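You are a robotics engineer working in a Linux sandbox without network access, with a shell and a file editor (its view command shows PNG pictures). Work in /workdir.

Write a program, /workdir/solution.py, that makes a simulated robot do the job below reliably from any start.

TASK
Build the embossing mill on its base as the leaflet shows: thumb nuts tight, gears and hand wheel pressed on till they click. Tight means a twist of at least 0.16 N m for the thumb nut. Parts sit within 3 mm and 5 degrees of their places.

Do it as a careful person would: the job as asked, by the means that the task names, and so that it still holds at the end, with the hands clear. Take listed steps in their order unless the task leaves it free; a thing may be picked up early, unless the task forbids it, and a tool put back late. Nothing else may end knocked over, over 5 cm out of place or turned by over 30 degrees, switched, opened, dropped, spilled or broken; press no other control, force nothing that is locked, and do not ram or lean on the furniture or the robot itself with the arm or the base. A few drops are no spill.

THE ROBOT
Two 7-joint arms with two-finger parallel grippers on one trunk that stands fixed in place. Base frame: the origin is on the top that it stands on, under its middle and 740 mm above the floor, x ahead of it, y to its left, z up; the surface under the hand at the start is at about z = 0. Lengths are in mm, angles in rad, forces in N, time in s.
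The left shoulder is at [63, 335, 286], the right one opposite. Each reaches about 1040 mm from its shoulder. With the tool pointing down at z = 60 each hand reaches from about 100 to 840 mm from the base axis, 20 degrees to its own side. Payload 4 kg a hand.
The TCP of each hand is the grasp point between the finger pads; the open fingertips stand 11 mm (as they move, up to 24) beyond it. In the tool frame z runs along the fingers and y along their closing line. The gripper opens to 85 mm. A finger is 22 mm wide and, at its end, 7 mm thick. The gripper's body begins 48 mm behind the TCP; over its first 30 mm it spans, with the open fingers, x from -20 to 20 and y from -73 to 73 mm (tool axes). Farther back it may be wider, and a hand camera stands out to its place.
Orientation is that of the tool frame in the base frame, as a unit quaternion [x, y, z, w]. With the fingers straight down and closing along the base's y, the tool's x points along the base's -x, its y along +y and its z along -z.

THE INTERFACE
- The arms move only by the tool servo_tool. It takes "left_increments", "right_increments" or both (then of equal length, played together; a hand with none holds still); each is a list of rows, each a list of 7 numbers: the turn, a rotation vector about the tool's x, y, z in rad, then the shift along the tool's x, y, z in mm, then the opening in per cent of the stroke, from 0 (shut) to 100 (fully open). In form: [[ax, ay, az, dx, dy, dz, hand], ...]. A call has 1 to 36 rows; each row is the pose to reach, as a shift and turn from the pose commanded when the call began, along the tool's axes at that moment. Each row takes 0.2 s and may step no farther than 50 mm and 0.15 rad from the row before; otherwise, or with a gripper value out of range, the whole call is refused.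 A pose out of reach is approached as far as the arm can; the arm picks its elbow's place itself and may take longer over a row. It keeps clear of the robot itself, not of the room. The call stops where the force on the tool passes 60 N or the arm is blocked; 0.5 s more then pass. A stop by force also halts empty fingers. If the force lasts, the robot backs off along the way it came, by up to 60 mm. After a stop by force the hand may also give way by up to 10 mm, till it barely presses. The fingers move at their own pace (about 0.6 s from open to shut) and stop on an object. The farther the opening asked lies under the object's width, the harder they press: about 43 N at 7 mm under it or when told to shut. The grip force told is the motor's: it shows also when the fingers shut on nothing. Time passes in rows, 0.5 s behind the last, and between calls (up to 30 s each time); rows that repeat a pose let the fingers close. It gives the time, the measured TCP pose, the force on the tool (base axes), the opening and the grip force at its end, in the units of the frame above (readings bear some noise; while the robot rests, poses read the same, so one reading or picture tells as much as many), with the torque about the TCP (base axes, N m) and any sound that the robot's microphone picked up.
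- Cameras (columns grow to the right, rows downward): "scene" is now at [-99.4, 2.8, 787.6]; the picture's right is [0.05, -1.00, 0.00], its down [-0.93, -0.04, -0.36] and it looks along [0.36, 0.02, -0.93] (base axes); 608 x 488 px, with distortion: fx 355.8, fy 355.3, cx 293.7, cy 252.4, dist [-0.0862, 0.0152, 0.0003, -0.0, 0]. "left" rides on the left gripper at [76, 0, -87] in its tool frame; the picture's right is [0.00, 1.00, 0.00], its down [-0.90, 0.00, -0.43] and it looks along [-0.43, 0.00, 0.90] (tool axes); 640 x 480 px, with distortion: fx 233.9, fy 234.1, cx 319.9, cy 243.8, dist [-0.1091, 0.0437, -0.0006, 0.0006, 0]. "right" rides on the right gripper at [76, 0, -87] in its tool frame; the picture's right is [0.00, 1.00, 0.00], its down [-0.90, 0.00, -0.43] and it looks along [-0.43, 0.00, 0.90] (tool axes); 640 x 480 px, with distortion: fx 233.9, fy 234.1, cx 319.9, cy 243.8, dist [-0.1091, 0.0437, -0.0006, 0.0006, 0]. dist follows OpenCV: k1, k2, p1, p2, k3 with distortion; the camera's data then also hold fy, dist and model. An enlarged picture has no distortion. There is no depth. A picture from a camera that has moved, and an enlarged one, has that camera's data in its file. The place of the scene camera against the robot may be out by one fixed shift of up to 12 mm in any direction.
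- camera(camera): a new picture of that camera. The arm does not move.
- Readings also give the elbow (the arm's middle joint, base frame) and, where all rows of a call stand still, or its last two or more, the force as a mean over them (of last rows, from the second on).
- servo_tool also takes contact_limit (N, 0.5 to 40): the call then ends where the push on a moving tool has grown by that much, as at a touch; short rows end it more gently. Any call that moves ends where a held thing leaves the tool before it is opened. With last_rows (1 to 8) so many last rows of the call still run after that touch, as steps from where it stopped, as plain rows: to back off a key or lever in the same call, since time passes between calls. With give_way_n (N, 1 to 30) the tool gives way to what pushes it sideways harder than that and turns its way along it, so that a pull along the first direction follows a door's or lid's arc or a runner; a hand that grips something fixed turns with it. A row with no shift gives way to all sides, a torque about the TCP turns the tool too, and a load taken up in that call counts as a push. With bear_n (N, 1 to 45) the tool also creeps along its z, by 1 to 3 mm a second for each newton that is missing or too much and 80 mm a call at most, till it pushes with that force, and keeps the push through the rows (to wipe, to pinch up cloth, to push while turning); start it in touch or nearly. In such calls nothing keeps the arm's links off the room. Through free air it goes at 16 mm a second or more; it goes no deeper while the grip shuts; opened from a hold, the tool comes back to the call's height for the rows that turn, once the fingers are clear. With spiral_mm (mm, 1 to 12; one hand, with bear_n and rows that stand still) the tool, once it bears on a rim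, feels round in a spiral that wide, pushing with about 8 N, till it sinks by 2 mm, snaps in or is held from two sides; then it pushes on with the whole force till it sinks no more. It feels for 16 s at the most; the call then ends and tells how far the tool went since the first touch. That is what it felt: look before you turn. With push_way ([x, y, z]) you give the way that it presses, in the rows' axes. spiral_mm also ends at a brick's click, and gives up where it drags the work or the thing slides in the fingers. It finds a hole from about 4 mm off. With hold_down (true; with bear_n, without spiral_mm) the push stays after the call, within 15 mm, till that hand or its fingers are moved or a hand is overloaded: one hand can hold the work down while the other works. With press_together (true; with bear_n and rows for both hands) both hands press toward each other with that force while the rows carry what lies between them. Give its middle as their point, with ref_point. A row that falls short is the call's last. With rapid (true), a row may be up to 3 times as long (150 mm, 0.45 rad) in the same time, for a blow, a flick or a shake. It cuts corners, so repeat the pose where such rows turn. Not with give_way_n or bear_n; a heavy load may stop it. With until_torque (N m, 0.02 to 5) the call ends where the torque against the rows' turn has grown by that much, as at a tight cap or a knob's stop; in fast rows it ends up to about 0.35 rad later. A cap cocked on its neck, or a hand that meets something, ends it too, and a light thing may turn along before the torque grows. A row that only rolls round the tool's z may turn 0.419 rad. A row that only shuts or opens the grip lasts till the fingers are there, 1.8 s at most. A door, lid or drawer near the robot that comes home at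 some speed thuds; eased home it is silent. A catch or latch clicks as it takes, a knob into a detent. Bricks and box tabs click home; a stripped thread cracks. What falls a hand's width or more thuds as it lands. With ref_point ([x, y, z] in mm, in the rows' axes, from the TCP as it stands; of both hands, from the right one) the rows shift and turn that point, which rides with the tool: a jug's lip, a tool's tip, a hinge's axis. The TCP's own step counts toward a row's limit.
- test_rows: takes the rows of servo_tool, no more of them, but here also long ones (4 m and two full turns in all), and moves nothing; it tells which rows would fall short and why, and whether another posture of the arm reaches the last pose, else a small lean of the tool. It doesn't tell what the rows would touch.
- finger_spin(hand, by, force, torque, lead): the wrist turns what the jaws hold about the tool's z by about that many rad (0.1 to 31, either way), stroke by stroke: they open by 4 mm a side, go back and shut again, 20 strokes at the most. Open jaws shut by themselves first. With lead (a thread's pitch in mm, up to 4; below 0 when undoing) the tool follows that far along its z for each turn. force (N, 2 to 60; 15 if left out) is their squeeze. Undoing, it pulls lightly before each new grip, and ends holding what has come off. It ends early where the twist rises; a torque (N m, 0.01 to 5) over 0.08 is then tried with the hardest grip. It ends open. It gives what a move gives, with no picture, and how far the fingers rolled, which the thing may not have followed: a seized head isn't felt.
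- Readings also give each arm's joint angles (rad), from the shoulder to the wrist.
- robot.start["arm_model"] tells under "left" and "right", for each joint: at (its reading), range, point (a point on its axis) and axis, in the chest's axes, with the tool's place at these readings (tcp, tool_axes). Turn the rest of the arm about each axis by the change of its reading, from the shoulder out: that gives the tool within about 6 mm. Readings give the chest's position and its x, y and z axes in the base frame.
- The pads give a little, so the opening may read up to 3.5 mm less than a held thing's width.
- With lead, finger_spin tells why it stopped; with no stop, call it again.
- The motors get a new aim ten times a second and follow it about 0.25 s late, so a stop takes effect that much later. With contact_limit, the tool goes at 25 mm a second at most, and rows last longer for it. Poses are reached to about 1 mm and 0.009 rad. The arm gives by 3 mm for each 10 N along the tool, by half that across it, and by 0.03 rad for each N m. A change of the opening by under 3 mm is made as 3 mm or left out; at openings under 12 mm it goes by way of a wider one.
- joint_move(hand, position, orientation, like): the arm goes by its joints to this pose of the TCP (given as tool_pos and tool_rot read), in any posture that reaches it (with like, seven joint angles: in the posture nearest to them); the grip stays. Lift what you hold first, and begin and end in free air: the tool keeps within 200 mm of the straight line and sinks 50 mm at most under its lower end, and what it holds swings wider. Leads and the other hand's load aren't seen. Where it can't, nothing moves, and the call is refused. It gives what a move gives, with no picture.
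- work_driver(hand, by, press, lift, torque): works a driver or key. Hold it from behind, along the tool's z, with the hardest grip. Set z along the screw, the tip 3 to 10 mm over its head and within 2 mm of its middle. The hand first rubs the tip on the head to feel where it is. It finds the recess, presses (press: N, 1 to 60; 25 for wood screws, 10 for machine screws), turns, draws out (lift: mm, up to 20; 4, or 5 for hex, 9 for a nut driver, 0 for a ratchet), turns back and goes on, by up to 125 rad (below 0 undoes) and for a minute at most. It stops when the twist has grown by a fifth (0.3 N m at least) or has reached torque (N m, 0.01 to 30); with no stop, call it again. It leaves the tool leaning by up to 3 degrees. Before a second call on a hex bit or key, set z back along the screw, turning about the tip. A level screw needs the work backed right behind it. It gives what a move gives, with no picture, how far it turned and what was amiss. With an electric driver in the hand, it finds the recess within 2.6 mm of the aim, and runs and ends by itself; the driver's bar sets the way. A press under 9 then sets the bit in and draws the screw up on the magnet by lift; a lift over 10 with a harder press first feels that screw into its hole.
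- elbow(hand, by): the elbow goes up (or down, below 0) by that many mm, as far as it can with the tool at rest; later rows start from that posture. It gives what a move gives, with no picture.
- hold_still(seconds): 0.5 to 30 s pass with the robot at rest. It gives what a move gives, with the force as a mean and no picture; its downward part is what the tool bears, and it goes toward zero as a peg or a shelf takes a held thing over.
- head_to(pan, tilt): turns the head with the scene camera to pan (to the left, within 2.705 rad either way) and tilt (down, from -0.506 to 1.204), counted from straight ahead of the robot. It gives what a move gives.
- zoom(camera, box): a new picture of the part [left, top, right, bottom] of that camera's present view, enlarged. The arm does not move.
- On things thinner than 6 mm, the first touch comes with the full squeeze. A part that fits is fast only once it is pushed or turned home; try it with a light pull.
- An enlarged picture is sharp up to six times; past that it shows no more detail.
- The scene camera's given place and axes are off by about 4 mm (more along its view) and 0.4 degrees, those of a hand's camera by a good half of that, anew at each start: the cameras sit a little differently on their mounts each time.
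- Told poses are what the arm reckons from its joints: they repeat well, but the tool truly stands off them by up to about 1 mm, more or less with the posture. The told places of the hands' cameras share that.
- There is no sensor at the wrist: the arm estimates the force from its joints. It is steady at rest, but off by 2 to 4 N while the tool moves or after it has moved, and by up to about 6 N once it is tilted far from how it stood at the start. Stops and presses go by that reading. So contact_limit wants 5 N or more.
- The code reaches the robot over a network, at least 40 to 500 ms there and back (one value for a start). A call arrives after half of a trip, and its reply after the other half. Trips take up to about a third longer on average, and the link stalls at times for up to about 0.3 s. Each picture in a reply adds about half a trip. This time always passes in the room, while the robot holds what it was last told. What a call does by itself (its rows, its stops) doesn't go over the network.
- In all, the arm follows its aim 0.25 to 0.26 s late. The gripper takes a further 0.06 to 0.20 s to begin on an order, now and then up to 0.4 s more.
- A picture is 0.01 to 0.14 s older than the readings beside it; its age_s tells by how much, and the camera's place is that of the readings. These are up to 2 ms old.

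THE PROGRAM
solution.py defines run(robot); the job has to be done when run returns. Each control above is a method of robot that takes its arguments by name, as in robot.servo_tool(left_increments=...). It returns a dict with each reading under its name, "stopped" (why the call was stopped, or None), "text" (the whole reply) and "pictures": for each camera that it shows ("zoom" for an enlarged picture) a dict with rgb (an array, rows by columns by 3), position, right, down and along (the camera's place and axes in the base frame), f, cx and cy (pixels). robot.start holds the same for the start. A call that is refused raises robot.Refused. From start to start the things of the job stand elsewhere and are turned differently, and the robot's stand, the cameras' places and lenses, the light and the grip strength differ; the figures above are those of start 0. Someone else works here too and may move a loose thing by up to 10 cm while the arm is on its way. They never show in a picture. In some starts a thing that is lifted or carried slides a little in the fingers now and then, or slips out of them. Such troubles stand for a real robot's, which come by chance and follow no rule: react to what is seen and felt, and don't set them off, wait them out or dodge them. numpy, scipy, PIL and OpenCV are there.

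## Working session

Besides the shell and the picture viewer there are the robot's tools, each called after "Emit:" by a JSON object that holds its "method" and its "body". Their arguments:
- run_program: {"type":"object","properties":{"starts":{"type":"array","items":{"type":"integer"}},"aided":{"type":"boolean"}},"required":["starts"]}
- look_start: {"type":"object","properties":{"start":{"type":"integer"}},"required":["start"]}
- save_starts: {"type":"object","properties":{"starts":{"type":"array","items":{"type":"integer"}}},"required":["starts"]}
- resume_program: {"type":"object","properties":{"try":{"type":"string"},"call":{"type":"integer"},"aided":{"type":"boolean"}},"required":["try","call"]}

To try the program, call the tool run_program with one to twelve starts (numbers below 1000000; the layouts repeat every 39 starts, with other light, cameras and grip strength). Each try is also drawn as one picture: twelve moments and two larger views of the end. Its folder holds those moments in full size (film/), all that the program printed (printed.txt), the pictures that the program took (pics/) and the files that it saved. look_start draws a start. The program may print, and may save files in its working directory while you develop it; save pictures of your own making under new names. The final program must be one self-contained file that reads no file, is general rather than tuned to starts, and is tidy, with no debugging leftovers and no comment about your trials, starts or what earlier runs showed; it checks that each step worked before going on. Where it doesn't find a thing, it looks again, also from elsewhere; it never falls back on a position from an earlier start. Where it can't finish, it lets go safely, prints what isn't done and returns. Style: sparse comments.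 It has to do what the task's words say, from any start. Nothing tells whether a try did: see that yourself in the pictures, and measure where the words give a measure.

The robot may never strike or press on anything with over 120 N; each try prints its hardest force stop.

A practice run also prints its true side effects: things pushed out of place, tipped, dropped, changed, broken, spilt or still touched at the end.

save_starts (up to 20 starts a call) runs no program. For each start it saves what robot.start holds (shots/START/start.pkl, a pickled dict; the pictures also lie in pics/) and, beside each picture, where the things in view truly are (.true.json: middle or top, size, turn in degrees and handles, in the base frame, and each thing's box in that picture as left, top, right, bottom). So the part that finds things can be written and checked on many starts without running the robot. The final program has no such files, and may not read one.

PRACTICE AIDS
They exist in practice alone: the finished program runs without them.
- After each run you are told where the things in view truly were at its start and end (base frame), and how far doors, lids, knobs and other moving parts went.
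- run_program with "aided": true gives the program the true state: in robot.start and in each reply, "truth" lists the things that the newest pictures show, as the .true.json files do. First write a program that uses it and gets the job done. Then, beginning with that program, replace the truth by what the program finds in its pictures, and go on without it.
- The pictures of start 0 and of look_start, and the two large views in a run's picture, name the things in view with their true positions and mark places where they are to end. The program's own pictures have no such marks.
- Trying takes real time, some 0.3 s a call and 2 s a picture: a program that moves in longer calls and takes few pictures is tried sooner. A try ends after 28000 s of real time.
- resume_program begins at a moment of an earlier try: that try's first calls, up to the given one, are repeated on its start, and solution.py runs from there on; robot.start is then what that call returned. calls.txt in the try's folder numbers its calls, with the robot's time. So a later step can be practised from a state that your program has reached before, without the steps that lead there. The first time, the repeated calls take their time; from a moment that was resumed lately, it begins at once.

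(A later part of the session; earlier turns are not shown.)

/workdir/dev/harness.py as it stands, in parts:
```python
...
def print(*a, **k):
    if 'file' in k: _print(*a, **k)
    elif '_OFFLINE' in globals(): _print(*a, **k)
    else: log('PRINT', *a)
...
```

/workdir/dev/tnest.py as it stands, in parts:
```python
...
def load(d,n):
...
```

```bash
cd /workdir && cp bak/final_045.py solution.py && dev/l 046_start257 585 632 330 | grep -v " zoom " | head -70
```

```text
585 sight_load 0.9 moved [-1.04 0.89 0.72] [-0. -0.2 0.05] at [ 4.96 0.81 16.75]
586 sv right 8 {} [227.4, -184.6, 88.3] gap 25.7 F [-1.8, -2.1, -0.4]  
587 sv right 5 {} [211.3, -105.6, 145.2] gap 25.7 F [-0.4, -1.6, 2.4]  
588 sv right 3 {} [254.1, -79.4, 187.3] gap 25.7 F [-1.5, -1.0, 2.7]  
589 sv right 4 {} [272.4, -76.6, 175.7] gap 25.7 F [-0.7, -1.8, 1.9]  
590 sight_load 0.92 moved [ 1.17 0.67 -0.25] [-0.01 -0.01 -0.01] at [ 6.13 1.48 16.5 ]
591 sight_seat (([-0.97, 0.36, -0.66, 0.01, -0.02, -0.07]), 'part', ([-0.62, -0.52, 33.02, -0.08, 0.25, -0.06])) (0.9s)
592 sv right 3 {} [273.1, -76.7, 164.1] gap 25.7 F [1.0, -1.8, 2.0]  
593 sv right 7 {'cl': 6} [272.2, -75.4, 151.1] gap 25.1 F [-1.8, -2.9, 3.0]  STOP stopped in row 7 (right hand): CONTACT
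593 advance (True, (1.5, 11.0, 3, 6), 'part', ([-0.92, 0.78, 8.56, 0.46, 0.15, 0.35])) (2.8s)
594 sv right 1 {'cl': 40} [273.0, -76.2, 151.0] gap 32.0 F [1.4, -1.7, 2.8]  
595 sv right 2 {} [273.1, -76.1, 176.3] gap 32.0 F [0.3, -0.7, 2.5]  
596 offset ('thumb nut', 0.85, ([-0.79, 0.57, 8.08, 0.62, -0.19, -0. ])) (0.9s)
596 PRINT SQUARE 8.0
597 sv right 1 {'cl': 40} [273.2, -76.1, 176.2] gap 38.0 F [0.3, -0.7, 2.5]  
598 sv right 9 {} [176.8, -97.8, 163.1] gap 38.0 F [-3.9, -0.9, 2.8]  
599 sv right 8 {} [245.0, -86.9, 207.4] gap 38.0 F [-2.3, -0.2, -0.5]  
600 sv right 6 {} [267.1, -61.4, 189.5] gap 38.0 F [-1.8, -1.5, 0.5]  
601 sight_seat (([-0.43, 0.9 , -0.17, 0.01, 0.01, 0.02]), 'part', ([-0.79, -1.49, 33. , -0.25, 0.18, 0.14])) (0.8s)
602 sv right 2 {'cl': 9} [267.2, -60.3, 163.9] gap 38.0 F [-1.0, -1.2, -0.7]  
603 sv right 1 {'cl': 40} [267.3, -60.5, 164.2] gap 25.7 F [-0.7, -2.1, -0.3]  
604 sv right 3 {'bear_n': 5, 'push_way': ([ 0., -0., 1.])} [267.3, -60.5, 164.2] gap 25.7 F [-1.8, -3.4, 6.6]  
604 pressed 0.0 moment [0.22 0.03 0.09]
605 finger_spin right 0 {'by': 12.566370614359172, 'lead': 1.25, 'torque': 0.24} [268.5, -60.1, 162.2] gap 38.3 F [-0.9, -0.4, 0.0]  
606 finger_spin right 0 {'by': 12.566370614359172, 'lead': 1.25, 'torque': 0.24} [268.3, -60.3, 160.9] gap 25.1 F [-1.6, 0.4, 0.5]  STOP the arm has no room for the strokes 
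607 finger_spin right 0 {'by': 12.566370614359172, 'lead': 1.25, 'torque': 0.24} [268.3, -60.3, 160.9] gap 25.1 F [-1.8, 0.5, 0.4]  STOP the arm has no room for the strokes 
608 finger_spin right 0 {'by': 12.566370614359172, 'lead': 1.25, 'torque': 0.24} [268.3, -60.3, 160.9] gap 25.1 F [-1.6, 0.7, 0.3]  STOP the arm has no room for the strokes 
609 finger_spin right 0 {'by': 12.566370614359172, 'lead': 1.25, 'torque': 0.24} [268.3, -60.3, 160.9] gap 25.1 F [-1.9, 0.8, 0.3]  STOP the arm has no room for the strokes 
610 finger_spin right 0 {'by': 12.566370614359172, 'lead': 1.25, 'torque': 0.24} [268.4, -60.3, 160.9] gap 25.1 F [-1.6, 0.6, 0.2]  STOP the arm has no room for the strokes 
611 finger_spin right 0 {'by': 12.566370614359172, 'lead': 1.25, 'torque': 0.24} [268.3, -60.3, 160.9] gap 25.1 F [-1.8, 0.6, 0.3]  STOP the arm has no room for the strokes 
612 sv right 2 {} [268.3, -60.3, 160.9] gap 25.1 F [-1.7, 0.5, 0.1]  
613 sv right 2 {'cl': 20} [268.3, -60.3, 160.9] gap 25.1 F [-1.7, 0.6, 0.2]  
613 PRINT the right arm fell short: None; trying another way
614 offset ('thumb nut', 0.9, ([-0.29, 0.13, 2.81, -0.16, 0.12, -0. ])) (1.1s)
614 PRINT SQUARE 8.0
615 sv right 1 {} [268.3, -60.3, 160.9] gap 25.1 F [-1.7, 0.6, 0.2]  
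616 sv right 2 {'cl': 20} [268.3, -60.3, 160.9] gap 25.1 F [-1.8, 0.6, 0.2]  
616 PRINT the right arm fell short: None; trying another way
617 offset ('thumb nut', 0.9, ([-0.35, 0.27, 2.88, -0.06, 0.17, -0. ])) (0.8s)
617 PRINT SQUARE 8.0
618 sv right 1 {} [268.3, -60.3, 160.9] gap 25.1 F [-1.7, 0.5, 0.2]  
619 sv right 2 {'cl': 20} [268.3, -60.3, 160.9] gap 25.1 F [-1.7, 0.6, 0.2]  
619 PRINT the right arm fell short: None; trying another way
620 offset ('thumb nut', 0.9, ([-0.29, 0.14, 2.81, -0.17, 0.12, -0. ])) (0.9s)
620 RESULT False
620 CKPT p17 call 620
620 ===== 17b again
620 SQUARE 2.6666666666666665
621 sv right 1 {} [268.3, -60.3, 160.9] gap 25.1 F [-1.8, 0.5, 0.2]  
622 sv right 2 {'cl': 20} [268.3, -60.3, 160.9] gap 25.1 F [-1.8, 0.6, 0.2]  
622 PRINT the right arm fell short: None; trying another way
623 offset ('thumb nut', 0.84, ([-0.98, 1.96, 0.26, -0.44, 0.22, 0. ])) (0.8s)
623 PRINT SQUARE 8.0
624 sv right 1 {} [268.3, -60.3, 160.9] gap 25.1 F [-1.8, 0.5, 0.2]  
625 sv right 2 {'cl': 20} [268.3, -60.3, 160.9] gap 25.1 F [-1.7, 0.6, 0.1]  
625 PRINT the right arm fell short: None; trying another way
626 offset ('thumb nut', 0.84, ([-0.97, 1.98, 0.26, -0.44, 0.21, 0. ])) (0.9s)
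626 PRINT SQUARE 8.0
627 sv right 1 {} [268.4, -60.3, 160.9] gap 25.1 F [-1.7, 0.6, 0.1]  
628 sv right 2 {'cl': 20} [268.3, -60.3, 160.9] gap 25.1 F [-1.8, 0.5, 0.1]  
628 PRINT the right arm fell short: None; trying another way
629 offset ('thumb nut', 0.84, ([-0.95, 1.89, 0.24, -0.44, 0.22, 0. ])) (0.8s)
629 PRINT SQUARE 8.0
630 sv right 1 {} [268.3, -60.3, 160.9] gap 25.1 F [-1.8, 0.5, 0.1]  
631 sv right 2 {'cl': 20} [268.3, -60.3, 160.9] gap 25.1 F [-1.8, 0.5, 0.2]  
631 PRINT the right arm fell short: None; trying another way
631 SQUARE 2.6666666666666665
632 sv right 1 {} [268.3, -60.3, 160.9] gap 25.1 F [-1.8, 0.5, 0.2]  
```

```bash
cd /workdir && grep -E "^\[(59[6-9]|60[0-9]|61[0-6]) " runs/046_start257/log.txt | grep -E "text|ELBOW" | cut -c1-420; python3 - <<'E'
import pickle,glob,re
for n in (589,596,600,601,602,614,617,623,629):
    try: r=pickle.load(open(f'/workdir/runs/046_start257/z{n}.pkl','rb'))['readings']
    except Exception as e: continue
    print(n,r['right_joint angles'],r['right_elbow'],r['right_tool_pos'],r['left_elbow'],r['left_tool_pos'],r['head pan, tilt'])
E
```

```text
[604 1562s r2374]    text: right joints allow a turn about the tool's z of: [3.316, -5.061]
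[605 1623s r2474]    text: fingers rolled: 12.566 | strokes: 6
[606 1680s r2569]    text: fingers rolled: 6.667 | strokes: 8 | stopped: the arm has no room for the strokes
[607 1711s r2615]    text: fingers rolled: 0.035 | strokes: 5 | stopped: the arm has no room for the strokes
[608 1741s r2659]    text: fingers rolled: 0.035 | strokes: 5 | stopped: the arm has no room for the strokes
[609 1772s r2701]    text: fingers rolled: 0.035 | strokes: 5 | stopped: the arm has no room for the strokes
[610 1803s r2736]    text: fingers rolled: 0.035 | strokes: 5 | stopped: the arm has no room for the strokes
[611 1833s r2772]    text: fingers rolled: 0.035 | strokes: 5 | stopped: the arm has no room for the strokes
596 [-0.295, 1.098, -0.178, 2.292, -1.129, 1.316, 0.145] [416.1, -444.1, 477.9] [273.1, -76.1, 176.3] [18.1, 339.0, 704.0] [525.6, 328.7, 793.9] [0.084, 1.07]
601 [0.717, 0.243, -0.234, 2.011, 0.072, 0.904, -0.724] [139.1, -269.0, 695.0] [267.1, -61.4, 189.5] [18.1, 339.0, 704.0] [525.5, 328.7, 794.0] [0.084, 1.07]
614 [1.897, 0.864, 1.688, 2.1, -0.901, 1.316, -3.081] [-31.9, -18.9, 554.0] [268.3, -60.3, 160.9] [18.1, 339.0, 704.0] [525.5, 328.7, 793.9] [0.084, 1.07]
617 [1.897, 0.864, 1.688, 2.1, -0.901, 1.316, -3.081] [-31.9, -18.9, 554.0] [268.3, -60.3, 160.9] [18.1, 339.0, 704.0] [525.5, 328.6, 794.0] [0.084, 1.07]
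623 [1.897, 0.864, 1.688, 2.1, -0.901, 1.316, -3.081] [-31.9, -18.9, 554.0] [268.3, -60.3, 160.9] [18.1, 339.0, 704.0] [525.5, 328.7, 794.0] [0.084, 1.07]
629 [1.897, 0.864, 1.688, 2.1, -0.901, 1.316, -3.081] [-31.9, -18.9, 554.0] [268.3, -60.3, 160.9] [18.1, 339.0, 704.0] [525.5, 328.6, 794.0] [0.084, 1.07]
```

```bash
cd /workdir && ls && cmp solution.py bak/final_045.py && echo same && cat dev/build.sh && cat dev/cfg.txt && wc -l src/*.py
```

```text
__pycache__
bak
dev
pics
runs
shots
solution.py
src
start0
view
same
#!/bin/bash
cd /workdir
if [ -z "$1" ]; then cat src/*.py > solution.py; else cat src/*.py dev/harness.py dev/main_$1.py > solution.py; fi
python3 -m py_compile solution.py && wc -l solution.py
dict(drop=0.06, cap=600, tcap=2500, total=6600)
    80 src/00_head.py
   150 src/10_shapes.py
   117 src/20_vision.py
   175 src/30_parts.py
   138 src/40_detect.py
    51 src/45_stereo.py
   162 src/50_arm.py
   287 src/60_world.py
   343 src/70_motion.py
   183 src/80_plan.py
   291 src/85_fit.py
   420 src/90_job.py
  2397 total
```

```bash
cd /workdir && grep -n "class \|def " src/*.py | head -250
```

```text
src/00_head.py:19:class Trouble(Exception):
src/00_head.py:23:class Hopeless(Exception):
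src/00_head.py:28:def excused():
src/00_head.py:35:def frame(R=np.eye(3), p=(0, 0, 0)):
src/00_head.py:41:def shift(*p):
src/00_head.py:45:def turn(vector):
src/00_head.py:49:def nudge(x):
src/00_head.py:53:def carry(T, points):
src/00_head.py:57:def unit(v):
src/00_head.py:61:def rotvec(T):
src/00_head.py:65:def angle(A, B):
src/00_head.py:70:def apart(A, B):
src/00_head.py:74:def between(A, B, t):
src/00_head.py:78:def spaced(lo, hi, step):
src/10_shapes.py:5:class Solid:
src/10_shapes.py:8:    def __init__(self, x, y, z, axis=None, edged=True, painted=True):
src/10_shapes.py:16:    def distance(self, points):
src/10_shapes.py:24:    def hides(self, points, eye, grow):
src/10_shapes.py:34:    def ring(self, angles):
src/10_shapes.py:38:    def corners(self):
src/10_shapes.py:45:    def edges(self, step):
src/10_shapes.py:53:    def flanks(self, eye, step):
src/10_shapes.py:61:    def skin(self, step):
src/10_shapes.py:72:def rod(radius, z, x=0.0, y=0.0, **more):
src/10_shapes.py:76:def axle(radius, y, z=0.0, **more):
src/10_shapes.py:80:def segment(a, b, step, trim=0.0):
src/10_shapes.py:88:def polygon(corners, step, trim=0.0):
src/10_shapes.py:92:class Shape:
src/10_shapes.py:95:    def __init__(self, solids, cuts=(), lines=(), step=2.0):
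src/10_shapes.py:109:    def skin(self):
src/10_shapes.py:112:    def distance(self, points):
src/10_shapes.py:115:    def hides(self, points, eye, grow):
src/10_shapes.py:121:    def outline(self, eye):
src/10_shapes.py:127:def distances(points, obstacles, limit):
src/10_shapes.py:143:def block(x, y, z, axis=None):
src/10_shapes.py:147:def strut(a, b, radius):
src/20_vision.py:5:def camera_frame(picture):
src/20_vision.py:10:class View:
src/20_vision.py:13:    def __init__(self, picture, correction=np.eye(4), blockers=()):
src/20_vision.py:22:    def eye(self):
src/20_vision.py:25:    def project(self, points):
src/20_vision.py:29:    def ground(self, pixels, height):
src/20_vision.py:33:    def window(self, zoom, corner):
src/20_vision.py:38:    def sample(self, pixels):
src/20_vision.py:41:    def shows(self, points, others=()):
src/20_vision.py:52:def find_edges(view, shape, pose, reach, others=()):
src/20_vision.py:77:def align(views, shape, poses_of, sigma, reaches, others=()):
src/20_vision.py:88:        def misses(x):
src/20_vision.py:102:def fit_pose(views, shape, pose, sigma, reaches, axes=np.eye(4), others=()):
src/20_vision.py:110:def edge_score(view, shape, pose, others=()):
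src/30_parts.py:13:def rolls(axis, n):
src/30_parts.py:17:class Pinch:
src/30_parts.py:20:    def __init__(self, middle, axis, width, half, pose=np.eye(4)):
src/30_parts.py:25:def box_pinches(solid):
src/30_parts.py:29:def disc_pinches(radius, z, flat, collar=0.0):
src/30_parts.py:34:class Kind:
src/30_parts.py:40:    def __init__(self, name, colour, shape, pinches=(), twins=HALF_TURN, rests=(), span=pi, entry=0.0, drop=0.0, trim='steel',
src/30_parts.py:49:    def rest_of(self, pose):
src/30_parts.py:52:    def righted(self, pose):
src/30_parts.py:56:    def laid(self, rest):
src/30_parts.py:60:    def height(self, pose):
src/30_parts.py:64:class Groove:
src/30_parts.py:68:    def __init__(self, body, cuts, lips):
src/30_parts.py:72:    def shown(self, view, pose):
src/30_parts.py:79:class Stub:
src/30_parts.py:83:    def __init__(self, end):
src/30_parts.py:86:    def shown(self, view, pose):
src/30_parts.py:100:def bar(name, colour, height, grooves, flips, **more):
src/30_parts.py:109:def roller(name, colour, end, **more):
src/30_parts.py:117:def gear(name, colour, entry):
src/30_parts.py:124:def base_shape():
src/30_parts.py:156:def on_shaft(y, z):
src/40_detect.py:22:def shades(rgb):
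src/40_detect.py:27:def paint(mask, view, corners, value):
src/40_detect.py:33:class Colours:
src/40_detect.py:36:    def __init__(self, view, over_bench):
src/40_detect.py:54:    def paler(self, shade):
src/40_detect.py:62:    def free(self, height):
src/40_detect.py:73:    def layers(self, kind, free):
src/40_detect.py:76:    def stencil(self, shape, pose, zoom, corner, size):
src/40_detect.py:90:    def matches(self, kind, rest, near, reach):
src/40_detect.py:126:    def score(self, kind, pose):
src/45_stereo.py:3:def relief(views):
src/45_stereo.py:13:    def pattern(view, where):
src/45_stereo.py:27:def clusters(points, radius):
src/45_stereo.py:37:def wrap(shape, points, middle):
src/50_arm.py:5:def fingertip(gap):
src/50_arm.py:11:def hand_shape(gap, slim=False):
src/50_arm.py:27:def mast(pan):
src/50_arm.py:33:def zyz(R):
src/50_arm.py:39:class Chain:
src/50_arm.py:42:    def __init__(self, model, chest):
src/50_arm.py:52:    def fk(self, q):
src/50_arm.py:64:    def reach(self, q, goal, steps=2):
src/50_arm.py:77:    def follow(self, q, poses):
src/50_arm.py:91:    def margin(self, q):
src/50_arm.py:95:    def postures(self, goal):
src/50_arm.py:111:    def wander(self, q):
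src/50_arm.py:116:    def clearance(self, q, obstacles, stray=None):
src/50_arm.py:129:    def swing(self, q):
src/50_arm.py:135:    def awkward(self, q):
src/50_arm.py:138:    def column(self):
src/50_arm.py:141:    def stood_up(self):
src/50_arm.py:144:    def links(self, q):
src/50_arm.py:149:def line(start, *ends, step=48.0):
src/50_arm.py:160:def upright(yaw, tilt=0.0):
src/60_world.py:8:class Thing:
src/60_world.py:9:    def __init__(self, kind, pose, eye=None):
src/60_world.py:14:    def body(self):
src/60_world.py:18:    def middle(self):
src/60_world.py:22:    def points(self):
src/60_world.py:25:    def surround(self, scale):
src/60_world.py:28:    def overlap(self, bodies):
src/60_world.py:31:    def pierced_by(self, bodies):
src/60_world.py:34:    def same_as(self, other):
src/60_world.py:37:    def in_line_with(self, other):
src/60_world.py:42:    def orient(self, views, earlier, upset=True):
src/60_world.py:53:def lying(views, kind, pose, spread, others=()):
src/60_world.py:59:def leaning(views, kind, pose):
src/60_world.py:66:def base_in(view, guess):
src/60_world.py:79:def hand_eye(views, mill):
src/60_world.py:84:    def expected(view, x):
src/60_world.py:87:    def miss(view, pose, x):
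src/60_world.py:98:class World:
src/60_world.py:99:    def __init__(self, pan):
src/60_world.py:103:    def over_bench(self, points, margin=0.0):
src/60_world.py:108:    def loose(self):
src/60_world.py:112:    def built(self):
src/60_world.py:116:    def fixed(self):
src/60_world.py:119:    def ways_up(self, pose):
src/60_world.py:123:    def spots(self, step, margin):
src/60_world.py:127:    def known(self, kind):
src/60_world.py:130:    def forget(self, thing):
src/60_world.py:133:    def open_seats(self, kind):
src/60_world.py:136:    def wanted(self, kind):
src/60_world.py:139:    def nest(self, thing):
src/60_world.py:147:    def obstacles(self, but=None):
src/60_world.py:150:    def base_shown(self, view):
src/60_world.py:159:    def face_triangle(self, views):
src/60_world.py:164:    def find_room(self, view):
src/60_world.py:180:        def contrast(T):
src/60_world.py:187:    def set_room(self, bench):
src/60_world.py:193:    def guesses(self, colours, kind, near, reach):
src/60_world.py:198:    def placings(self, colours, kind, near, reach):
src/60_world.py:209:    def appraise(self, colours, views, kind, pose):
src/60_world.py:227:    def candidates(self, colours, near, reach):
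src/60_world.py:236:    def accept(self, found, stale):
src/60_world.py:247:    def update(self, views, near, reach):
src/60_world.py:256:    def nested(self, colours, views, kind, near, reach):
src/60_world.py:265:    def trace(self, views, kind, near, reach):
src/70_motion.py:8:class Slipped(Trouble):
src/70_motion.py:12:class Link:
src/70_motion.py:15:    def __init__(self, robot):
src/70_motion.py:18:    def __call__(self, control, **arguments):
src/70_motion.py:28:class Camera:
src/70_motion.py:29:    def __init__(self, link, name):
src/70_motion.py:35:    def view(self, points=None, blockers=(), carrier=np.eye(4)):
src/70_motion.py:50:def round_about(centre, radius):
src/70_motion.py:55:def raised(pose, level):
src/70_motion.py:59:def way_out(pose):
src/70_motion.py:64:def sweep_room(points, poses, obstacles, limit):
src/70_motion.py:70:class Arm:
src/70_motion.py:71:    def __init__(self, link, side, world):
src/70_motion.py:79:    def read(self, what):
src/70_motion.py:83:    def tool(self):
src/70_motion.py:87:    def q(self):
src/70_motion.py:91:    def gap(self):
src/70_motion.py:94:    def bodies(self):
src/70_motion.py:97:    def obstacles(self, but=None, whole=True):
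src/70_motion.py:101:    def look(self, points, mill=True):
src/70_motion.py:105:    def look_round(self, points):
src/70_motion.py:115:    def viewpoint(self, target, turned, distance):
src/70_motion.py:119:    def play(self, poses, opening=None, settle=0, **options):
src/70_motion.py:145:    def check_load(self):
src/70_motion.py:152:    def straight(self, *ends, step=45.0, **options):
src/70_motion.py:155:    def grip(self, opening):
src/70_motion.py:158:    def let_go(self, away):
src/70_motion.py:163:    def sight_load(self):
src/70_motion.py:174:                def poses(x):
src/70_motion.py:190:    def room(self, poses, gap):
src/70_motion.py:193:    def press(self, way, force, opening=None, **options):
src/70_motion.py:199:    def sweep(self, start, end, on_top):
src/70_motion.py:213:    def options(self, first, then, obstacles, spare=0.0):
src/70_motion.py:223:    def router(self):
src/70_motion.py:226:    def travel(self, goal, then=(), opening=None):
src/70_motion.py:239:    def proceed(self, rows, after):
src/70_motion.py:252:    def park(self):
src/70_motion.py:263:class Router:
src/70_motion.py:266:    def __init__(self, arm, gap, obstacles, load=None):
src/70_motion.py:274:    def lifts(self, pose, lean=0):
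src/70_motion.py:288:    def landings(self, goal, then, spare=0.0):
src/70_motion.py:293:    def leg(self, start, q, posture, end=None):
src/70_motion.py:303:    def follow(self, q, poses, slack=0.0):
src/70_motion.py:308:    def attempts(self, nodes, targets):
src/70_motion.py:310:        def cost(node, target):
src/70_motion.py:325:    def rows(self, goal, then):
src/80_plan.py:12:def grasps(kind, pose, thorough):
src/80_plan.py:43:class Planner:
src/80_plan.py:46:    def __init__(self, arm, thing, thorough=False):
src/80_plan.py:51:    def remembered(self, function, pose, grain, *more):
src/80_plan.py:57:    def strain(self, pose, way):
src/80_plan.py:64:    def room(self, poses, gap, more=()):
src/80_plan.py:68:    def overhung(self, pose):
src/80_plan.py:74:    def pick(self, grasp):
src/80_plan.py:92:    def can_pick(self, move=0 * Z):
src/80_plan.py:98:    def place(self, tool, width, axis, entry, drop):
src/80_plan.py:112:    def places(self, grasp, seats, twins, drop):
src/80_plan.py:120:    def placing(self, grasp, places, entry, drop):
src/80_plan.py:129:    def reachable(self, plan, entry):
src/80_plan.py:136:    def plan(self, seats, twins, entry, drop, bound=np.inf):
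src/80_plan.py:155:    def holds(self, way, on_top):
src/80_plan.py:169:    def open_to(self, pose, touching=False):
src/80_plan.py:172:    def sweeps(self, way, length, on_top):
src/85_fit.py:5:class Fitting:
src/85_fit.py:8:    def __init__(self, plan, seat):
src/85_fit.py:13:    def axis(self):
src/85_fit.py:17:    def height(self):
src/85_fit.py:20:    def tool_at(self, height):
src/85_fit.py:23:    def sight_seat(self):
src/85_fit.py:30:    def advance(self, target, slack, step, force):
src/85_fit.py:43:    def enter(self):
src/85_fit.py:48:    def withdraw(self):
src/85_fit.py:51:    def offset(self):
src/85_fit.py:62:    def seen_within(self, height):
src/85_fit.py:66:    def entered(self):
src/85_fit.py:70:    def adapt(self):
src/85_fit.py:80:    def insert(self):
src/85_fit.py:97:    def pushes(self):
src/85_fit.py:119:    def back(self, clear):
src/85_fit.py:122:    def direct(self, clear, pose):
src/85_fit.py:127:    def push(self, gap, clear, pose):
src/85_fit.py:141:    def touch(self):
src/85_fit.py:146:    def bear(self):
src/85_fit.py:152:    def missing(self):
src/85_fit.py:156:    def home(self):
src/85_fit.py:160:    def stays(self):
src/85_fit.py:164:    def release(self):
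src/85_fit.py:167:    def finish(self):
src/85_fit.py:180:    def run(self):
src/85_fit.py:199:class Screwing(Fitting):
src/85_fit.py:202:    def enter(self):
src/85_fit.py:207:    def square(self):
src/85_fit.py:213:    def take_square(self, height):
src/85_fit.py:230:    def spin(self, by):
src/85_fit.py:236:    def screw(self):
src/85_fit.py:243:    def home(self):
src/85_fit.py:246:    def stays(self):
src/85_fit.py:249:    def release(self):
src/85_fit.py:252:    def finish(self):
src/85_fit.py:263:    def retighten(self):
```

```bash
cd /workdir && cat src/85_fit.py
```

```text
# ---------------------------------------------------------------- seating a part

class Fitting:
    """Slides the held part onto its seat; heights count from there, along the way it comes in."""

    def __init__(self, plan, seat):
        self.plan, self.seat, self.arm, self.thing, self.kind = plan, seat, plan.arm, plan.thing, plan.thing.kind
        self.world, self.place, self.felt, self.slipped = plan.arm.world, plan.arm.world.mill @ seat, np.inf, False

    @property
    def axis(self):
        return self.place[:3, 2]

    @property
    def height(self):
        return (inv(self.place) @ self.arm.tool @ self.arm.held @ inv(self.plan.twin))[2, 3]

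    def tool_at(self, height):
        return self.place @ shift(0, 0, height) @ self.plan.twin @ inv(self.arm.held)

    def sight_seat(self):
        """The seat as this hand sees it from here, which takes out the arm's own small errors."""
        view = self.arm.look(carry(self.world.mill, BASE.shape.corners), mill=False)
        others = self.world.built[1:] + [self.thing.body]
        mill = fit_pose([view], BASE.shape, self.world.mill, [1, 1, 0.7, 0.002, 0.002, 0.004], [2.5, 2, 1.5, 1, 0.6], others=others)
        self.place = mill @ self.seat

    def advance(self, target, slack, step, force):
        """Goes down to the target, feeling round for the way where the part stands on an edge above the slack."""
        for feel in (True, True, False):
            if self.height > target + 1:
                free = self.height > self.kind.entry + 1
                goal = self.tool_at(target) if free else shift(self.axis * (target - self.height)) @ self.arm.tool
                self.arm.straight(*[self.tool_at(self.kind.entry + 0.5)] * bool(free), goal, step=step, contact_limit=force)
            if self.height < slack:
                return True
            if feel:
                self.arm.press(-self.axis, 9, spiral_mm=3)
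        return False

    def enter(self):
        end, slack = self.plan.release + 0.4, max(self.plan.release, self.kind.drop) + 2.5
        first = max(end, self.kind.entry - 20)
        return self.advance(first, max(first + 2.5, slack), 4, 8) and self.advance(end, slack, 45, 15)

    def withdraw(self):
        return self.axis * (self.kind.entry + HOVER - self.height)

    def offset(self):
        """How far from its seat the part is seen to be."""
        shape, thing, found = self.kind.shape, self.thing, []
        view = self.arm.look(thing.surround(1.4), mill=False)
        others, seated = [body for body in self.world.built if body[1] is not thing.pose], self.place @ self.plan.twin
        for height in (0, 4, 9, 15):
            pose = fit_pose([view], shape, shift(self.axis * height) @ seated, [1, 1, 2, 0.02, 0.02, 0.01], [2.5, 2, 1.5, 1, 0.6], self.place, others)
            found.append((edge_score(view, shape, pose, others)[0] - 0.04 * (height > 0), pose))
        score, pose = max(found, key=lambda f: f[0])
        return score, inv(self.place) @ pose @ inv(self.plan.twin)

    def seen_within(self, height):
        score, offset = self.offset()
        return score > 0.48 and norm(offset[:2, 3]) < 3 and -5 < offset[2, 3] < height

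    def entered(self):
        """Whether the part was so far in that it slides on by itself."""
        return self.height < self.kind.entry - 6 and apart(self.arm.tool, self.tool_at(self.height)) < 6

    def adapt(self):
        """Fits the plan to how the part really sits in the fingers."""
        plan, grasp, drop = self.plan, self.plan.grasp._replace(pose=inv(self.arm.held)), self.kind.drop + 3
        if apart(grasp.pose, plan.grasp.pose) > 2.5 or angle(grasp.pose, plan.grasp.pose) > 0.05:
            planner, twins = Planner(self.arm, self.thing), [T for T in self.kind.twins if angle(T, plan.twin) < 0.4]
            cost, _, twin, release = planner.placing(grasp, planner.places(grasp, [plan.seat], twins, drop), self.kind.entry, drop)
            if cost == np.inf:
                raise Trouble(f'the {self.kind.name} has slid too far in the fingers')
            self.plan = plan._replace(grasp=grasp, twin=twin, release=release)

    def insert(self):
        arm, kind, free = self.arm, self.kind, False
        self.adapt()
        for _ in range(4):
            if not free:
                arm.travel(self.tool_at(kind.entry + HOVER), [self.tool_at(self.plan.release)])
            arm.sight_load()
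            self.adapt()
            self.sight_seat()
            over, near, down = (self.tool_at(height) for height in (kind.entry + HOVER, kind.entry + 5, self.plan.release))
            if free := arm.router().follow(arm.q, line(arm.tool, over, down), 7) is not None:
                arm.straight(over, near, settle=1)
                if self.enter():
                    return
                arm.straight(shift(self.withdraw()) @ arm.tool, settle=1)
        raise Trouble(f'the {kind.name} does not go onto its seat')

    def pushes(self):
        """Openings and tool poses that bring the fingertips near the middle of the part's face, as the tool is turned and otherwise."""
        arm, shape, seat = self.arm, self.kind.shape, self.world.mill @ self.seat
        face = shape.solids[0].hi[2] if self.kind.round else shape.box.hi[2]
        others = [seat @ turn(Z * roll) @ turn(Y * (pi + tilt)) for roll in spaced(0, 2 * pi, 0.4) for tilt in (0, 0.4, -0.4, 0.75, -0.75)]
        for T in [arm.tool] + sorted((T for T in others if T[2, 2] < 0.05), key=lambda T: angle(T, arm.tool) + T[:3, 2] @ self.axis):
            turned, found, obstacles = frame(T[:3, :3]), [], arm.obstacles()
            for gap, x, y in itertools.product((16, 24, 0), (0, 3, -3, 6, -6), (0, 3, -3, 6, -6)):
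                tips = carry(turned, [(side, 0, fingertip(gap)) for side in (-11, 11)])
                leading = np.average(tips, 0, np.exp(-tips @ self.axis))
                aside = np.cross(self.axis, np.cross(carry(turned, (x, y, 0)), self.axis))
                pose = shift(carry(seat, (face + 3.5) * Z) - leading + aside) @ turned
                room = min(sweep_room(hand_shape(gap).skin, [shift(self.axis * h) @ pose for h in (0, 6, 12, 20, 28)], obstacles, 5))
                on_shaft_end = self.kind.round * max(6 - np.hypot(x, max(gap / 2 - abs(y), 0)), 0)
                if room > 1:
                    cost = np.hypot(x, y) / 3 + 0.4 * on_shaft_end + 3 * max(2.2 - room, 0) + 0.02 * abs(gap - 16)
                    found.append((cost, gap, self.place @ inv(seat) @ pose))
            for _, gap, pose in sorted(found, key=lambda f: f[0])[:4:2]:
                clear = shift(self.axis * (max(shape.box.hi[2], self.kind.entry) - 6)) @ pose
                if self.direct(clear, pose) or Router(arm, gap, obstacles).landings(clear, [pose]):
                    yield gap, clear, pose

    def back(self, clear):
        return shift(self.axis * max((clear - self.arm.tool)[:3, 3] @ self.axis, 0)) @ self.arm.tool

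    def direct(self, clear, pose):
        """Whether the hand can go over to the push as it stands, with the elbow free."""
        arm = self.arm
        return angle(arm.tool, pose) < 0.05 and arm.router().follow(arm.q, line(arm.tool, self.back(clear), clear, pose)) is not None

    def push(self, gap, clear, pose):
        arm = self.arm
        if self.direct(clear, pose):
            arm.straight(self.back(clear), clear)
            arm.grip(gap)
        else:
            arm.travel(clear, [pose], gap)
        arm.straight(shift(self.axis * -2) @ pose, step=5, contact_limit=7)
        self.bear()
        self.felt = self.touch()
        for _ in range(3):
            if arm.straight(self.back(clear), settle=1, contact_limit=20):
                break

    def touch(self):
        """The height at which the part would just touch the hand."""
        hand, part = carry(self.arm.tool, hand_shape(round(self.arm.gap)).skin), [(self.kind.shape, self.place @ self.plan.twin)]
        return next((h for h in np.arange(-30, 20, 0.5) if distances(hand - h * self.axis, part, 1).min() < 0), np.inf)

    def bear(self):
        """Pushes, and rubs round on a part that hangs on an edge."""
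        self.arm.press(-self.axis, 10)
        if self.touch() > 2.3:
            self.arm.press(-self.axis, 12, spiral_mm=3)

    def missing(self):
        """Whether the fingers went on through the part's place."""
        return self.felt < -min(self.kind.shape.box.hi[2] - 2.5, 11)

    def home(self):
        """Whether the part was felt on its seat, or was brought there and is seen there."""
        return -3.2 < self.felt < 2.3 or not (self.slipped or self.missing() or 0 < self.felt < 8) and self.seen_within(2.8)

    def stays(self):
        """Whether a part that is not found to be home had better be left as it is, like one that the posts run through."""
        return bool(self.kind.shape.cuts) and not self.missing()

    def release(self):
        self.arm.let_go(self.withdraw())

    def finish(self):
        if self.home():
            return True
        for arm in (self.arm, self.arm.other):
            self.arm = arm
            arm.other.park()
            for push in itertools.islice(self.pushes(), 3):
                with excused():
                    self.push(*push)
                if (home := self.home()) or self.missing():
                    return home
        return False

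    def run(self):
        try:
            if self.plan.grasp:
                self.insert()
        except Slipped:
            self.slipped = True
            if not self.entered():
                raise
        self.thing.seat, self.thing.pose, self.arm.load = self.seat, self.world.mill @ self.seat @ self.plan.twin, None
        if self.plan.grasp:
            self.release()
        if self.finish():
            return True
        if self.stays():
            return False
        self.thing.seat = None
        raise Trouble(f'the {self.kind.name} is not on its seat')


class Screwing(Fitting):
    tight = False

    def enter(self):
        """A nut that is on its post stops where the thread begins."""
        return self.advance(1.5, THREAD + 3, 3, 6) and self.height > THREAD / 2

    @property
    def square(self):
        """Whether the fingers hold the nut so that they can spin it."""
        grasp = inv(self.arm.held)
        tips = carry(grasp, fingertip(self.arm.gap) * Z)
        return self.arm.gap > self.plan.grasp.width - 4 and grasp[2, 2] < -0.9993 and norm(tips[:2]) < 3 and 3 < tips[2] < 11

    def take_square(self, height):
        width, found = NUT.pinches[0].width, []
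        grasp = Grasp(0, shift(0, 0, NUT.bare + fingertip(width)) @ upright(0), width)
        for arm in (self.arm, self.arm.other):
            planner = Planner(arm, self.thing)
            cost, _, twin, _ = planner.placing(grasp, planner.places(grasp, [self.plan.seat], NUT.twins, 0), NUT.entry, 0)
            found.append((cost + 2 * arm.parked, arm, twin))
        cost, arm, twin = min(found, key=lambda f: f[0])
        if cost == np.inf:
            raise Trouble('no hand can spin the nut')
        self.arm, self.plan, arm.held = arm, self.plan._replace(grasp=grasp, twin=twin), inv(grasp.pose)
        arm.other.park()
        arm.travel(self.tool_at(NUT.entry + HOVER), [self.tool_at(0)], width + 12)
        self.sight_seat()
        arm.straight(self.tool_at(NUT.entry + HOVER), self.tool_at(height), contact_limit=9)
        arm.grip(width - 11)

    def spin(self, by):
        """Turns the nut on; tells whether it met the twist."""
        reply = self.arm.link('finger_spin', hand=self.arm.side, by=by, lead=PITCH, torque=TWIST)
        self.arm.opening = self.arm.gap
        return 'twist' in str(reply['stopped'])

    def screw(self):
        self.arm.press(-self.axis, 5)
        self.tight = any(self.spin(4 * pi) and self.spin(pi / 2) for _ in range(7))
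        spun = carry(inv(self.place) @ self.arm.tool, fingertip(self.arm.gap) * Z)
        self.place = self.place @ shift(*spun[:2], 0)
        self.arm.straight(shift(self.withdraw()) @ self.arm.tool, settle=1)

    def home(self):
        return self.tight and self.seen_within(2.8)

    def stays(self):
        return self.tight or self.seen_within(THREAD + 4)

    def release(self):
        (self.screw if self.square else super().release)()

    def finish(self):
        for _ in range(3):
            if self.home():
                return True
            if not self.stays():
                break
            with excused():
                self.take_square(THREAD)
                self.screw()
        return self.home()

    def retighten(self):
        with excused():
            self.take_square(THREAD / 3)
            self.screw()
        return self.finish()


class Clicking(Fitting):
    """The grip only slides the part on; the fingertips then push on its face till it clicks."""

    def __init__(self, plan, seat):
        super().__init__(plan, seat)
        self.clicks = self.arm.link.clicks

    def enter(self):
        return self.advance(0, 5, 4, 8)

    def home(self):
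        return self.arm.link.clicks > self.clicks

    def bear(self):
        for force in (24, 35, 45):
            if not self.home():
                self.arm.press(-self.axis, force)
        if not self.home():
            self.arm.straight(shift(self.axis * -3) @ self.arm.tool, step=0.5, settle=2, contact_limit=10)


FITTINGS = {NUT: Screwing, YELLOW_GEAR: Clicking, BLUE_GEAR: Clicking, WHEEL: Clicking}
```

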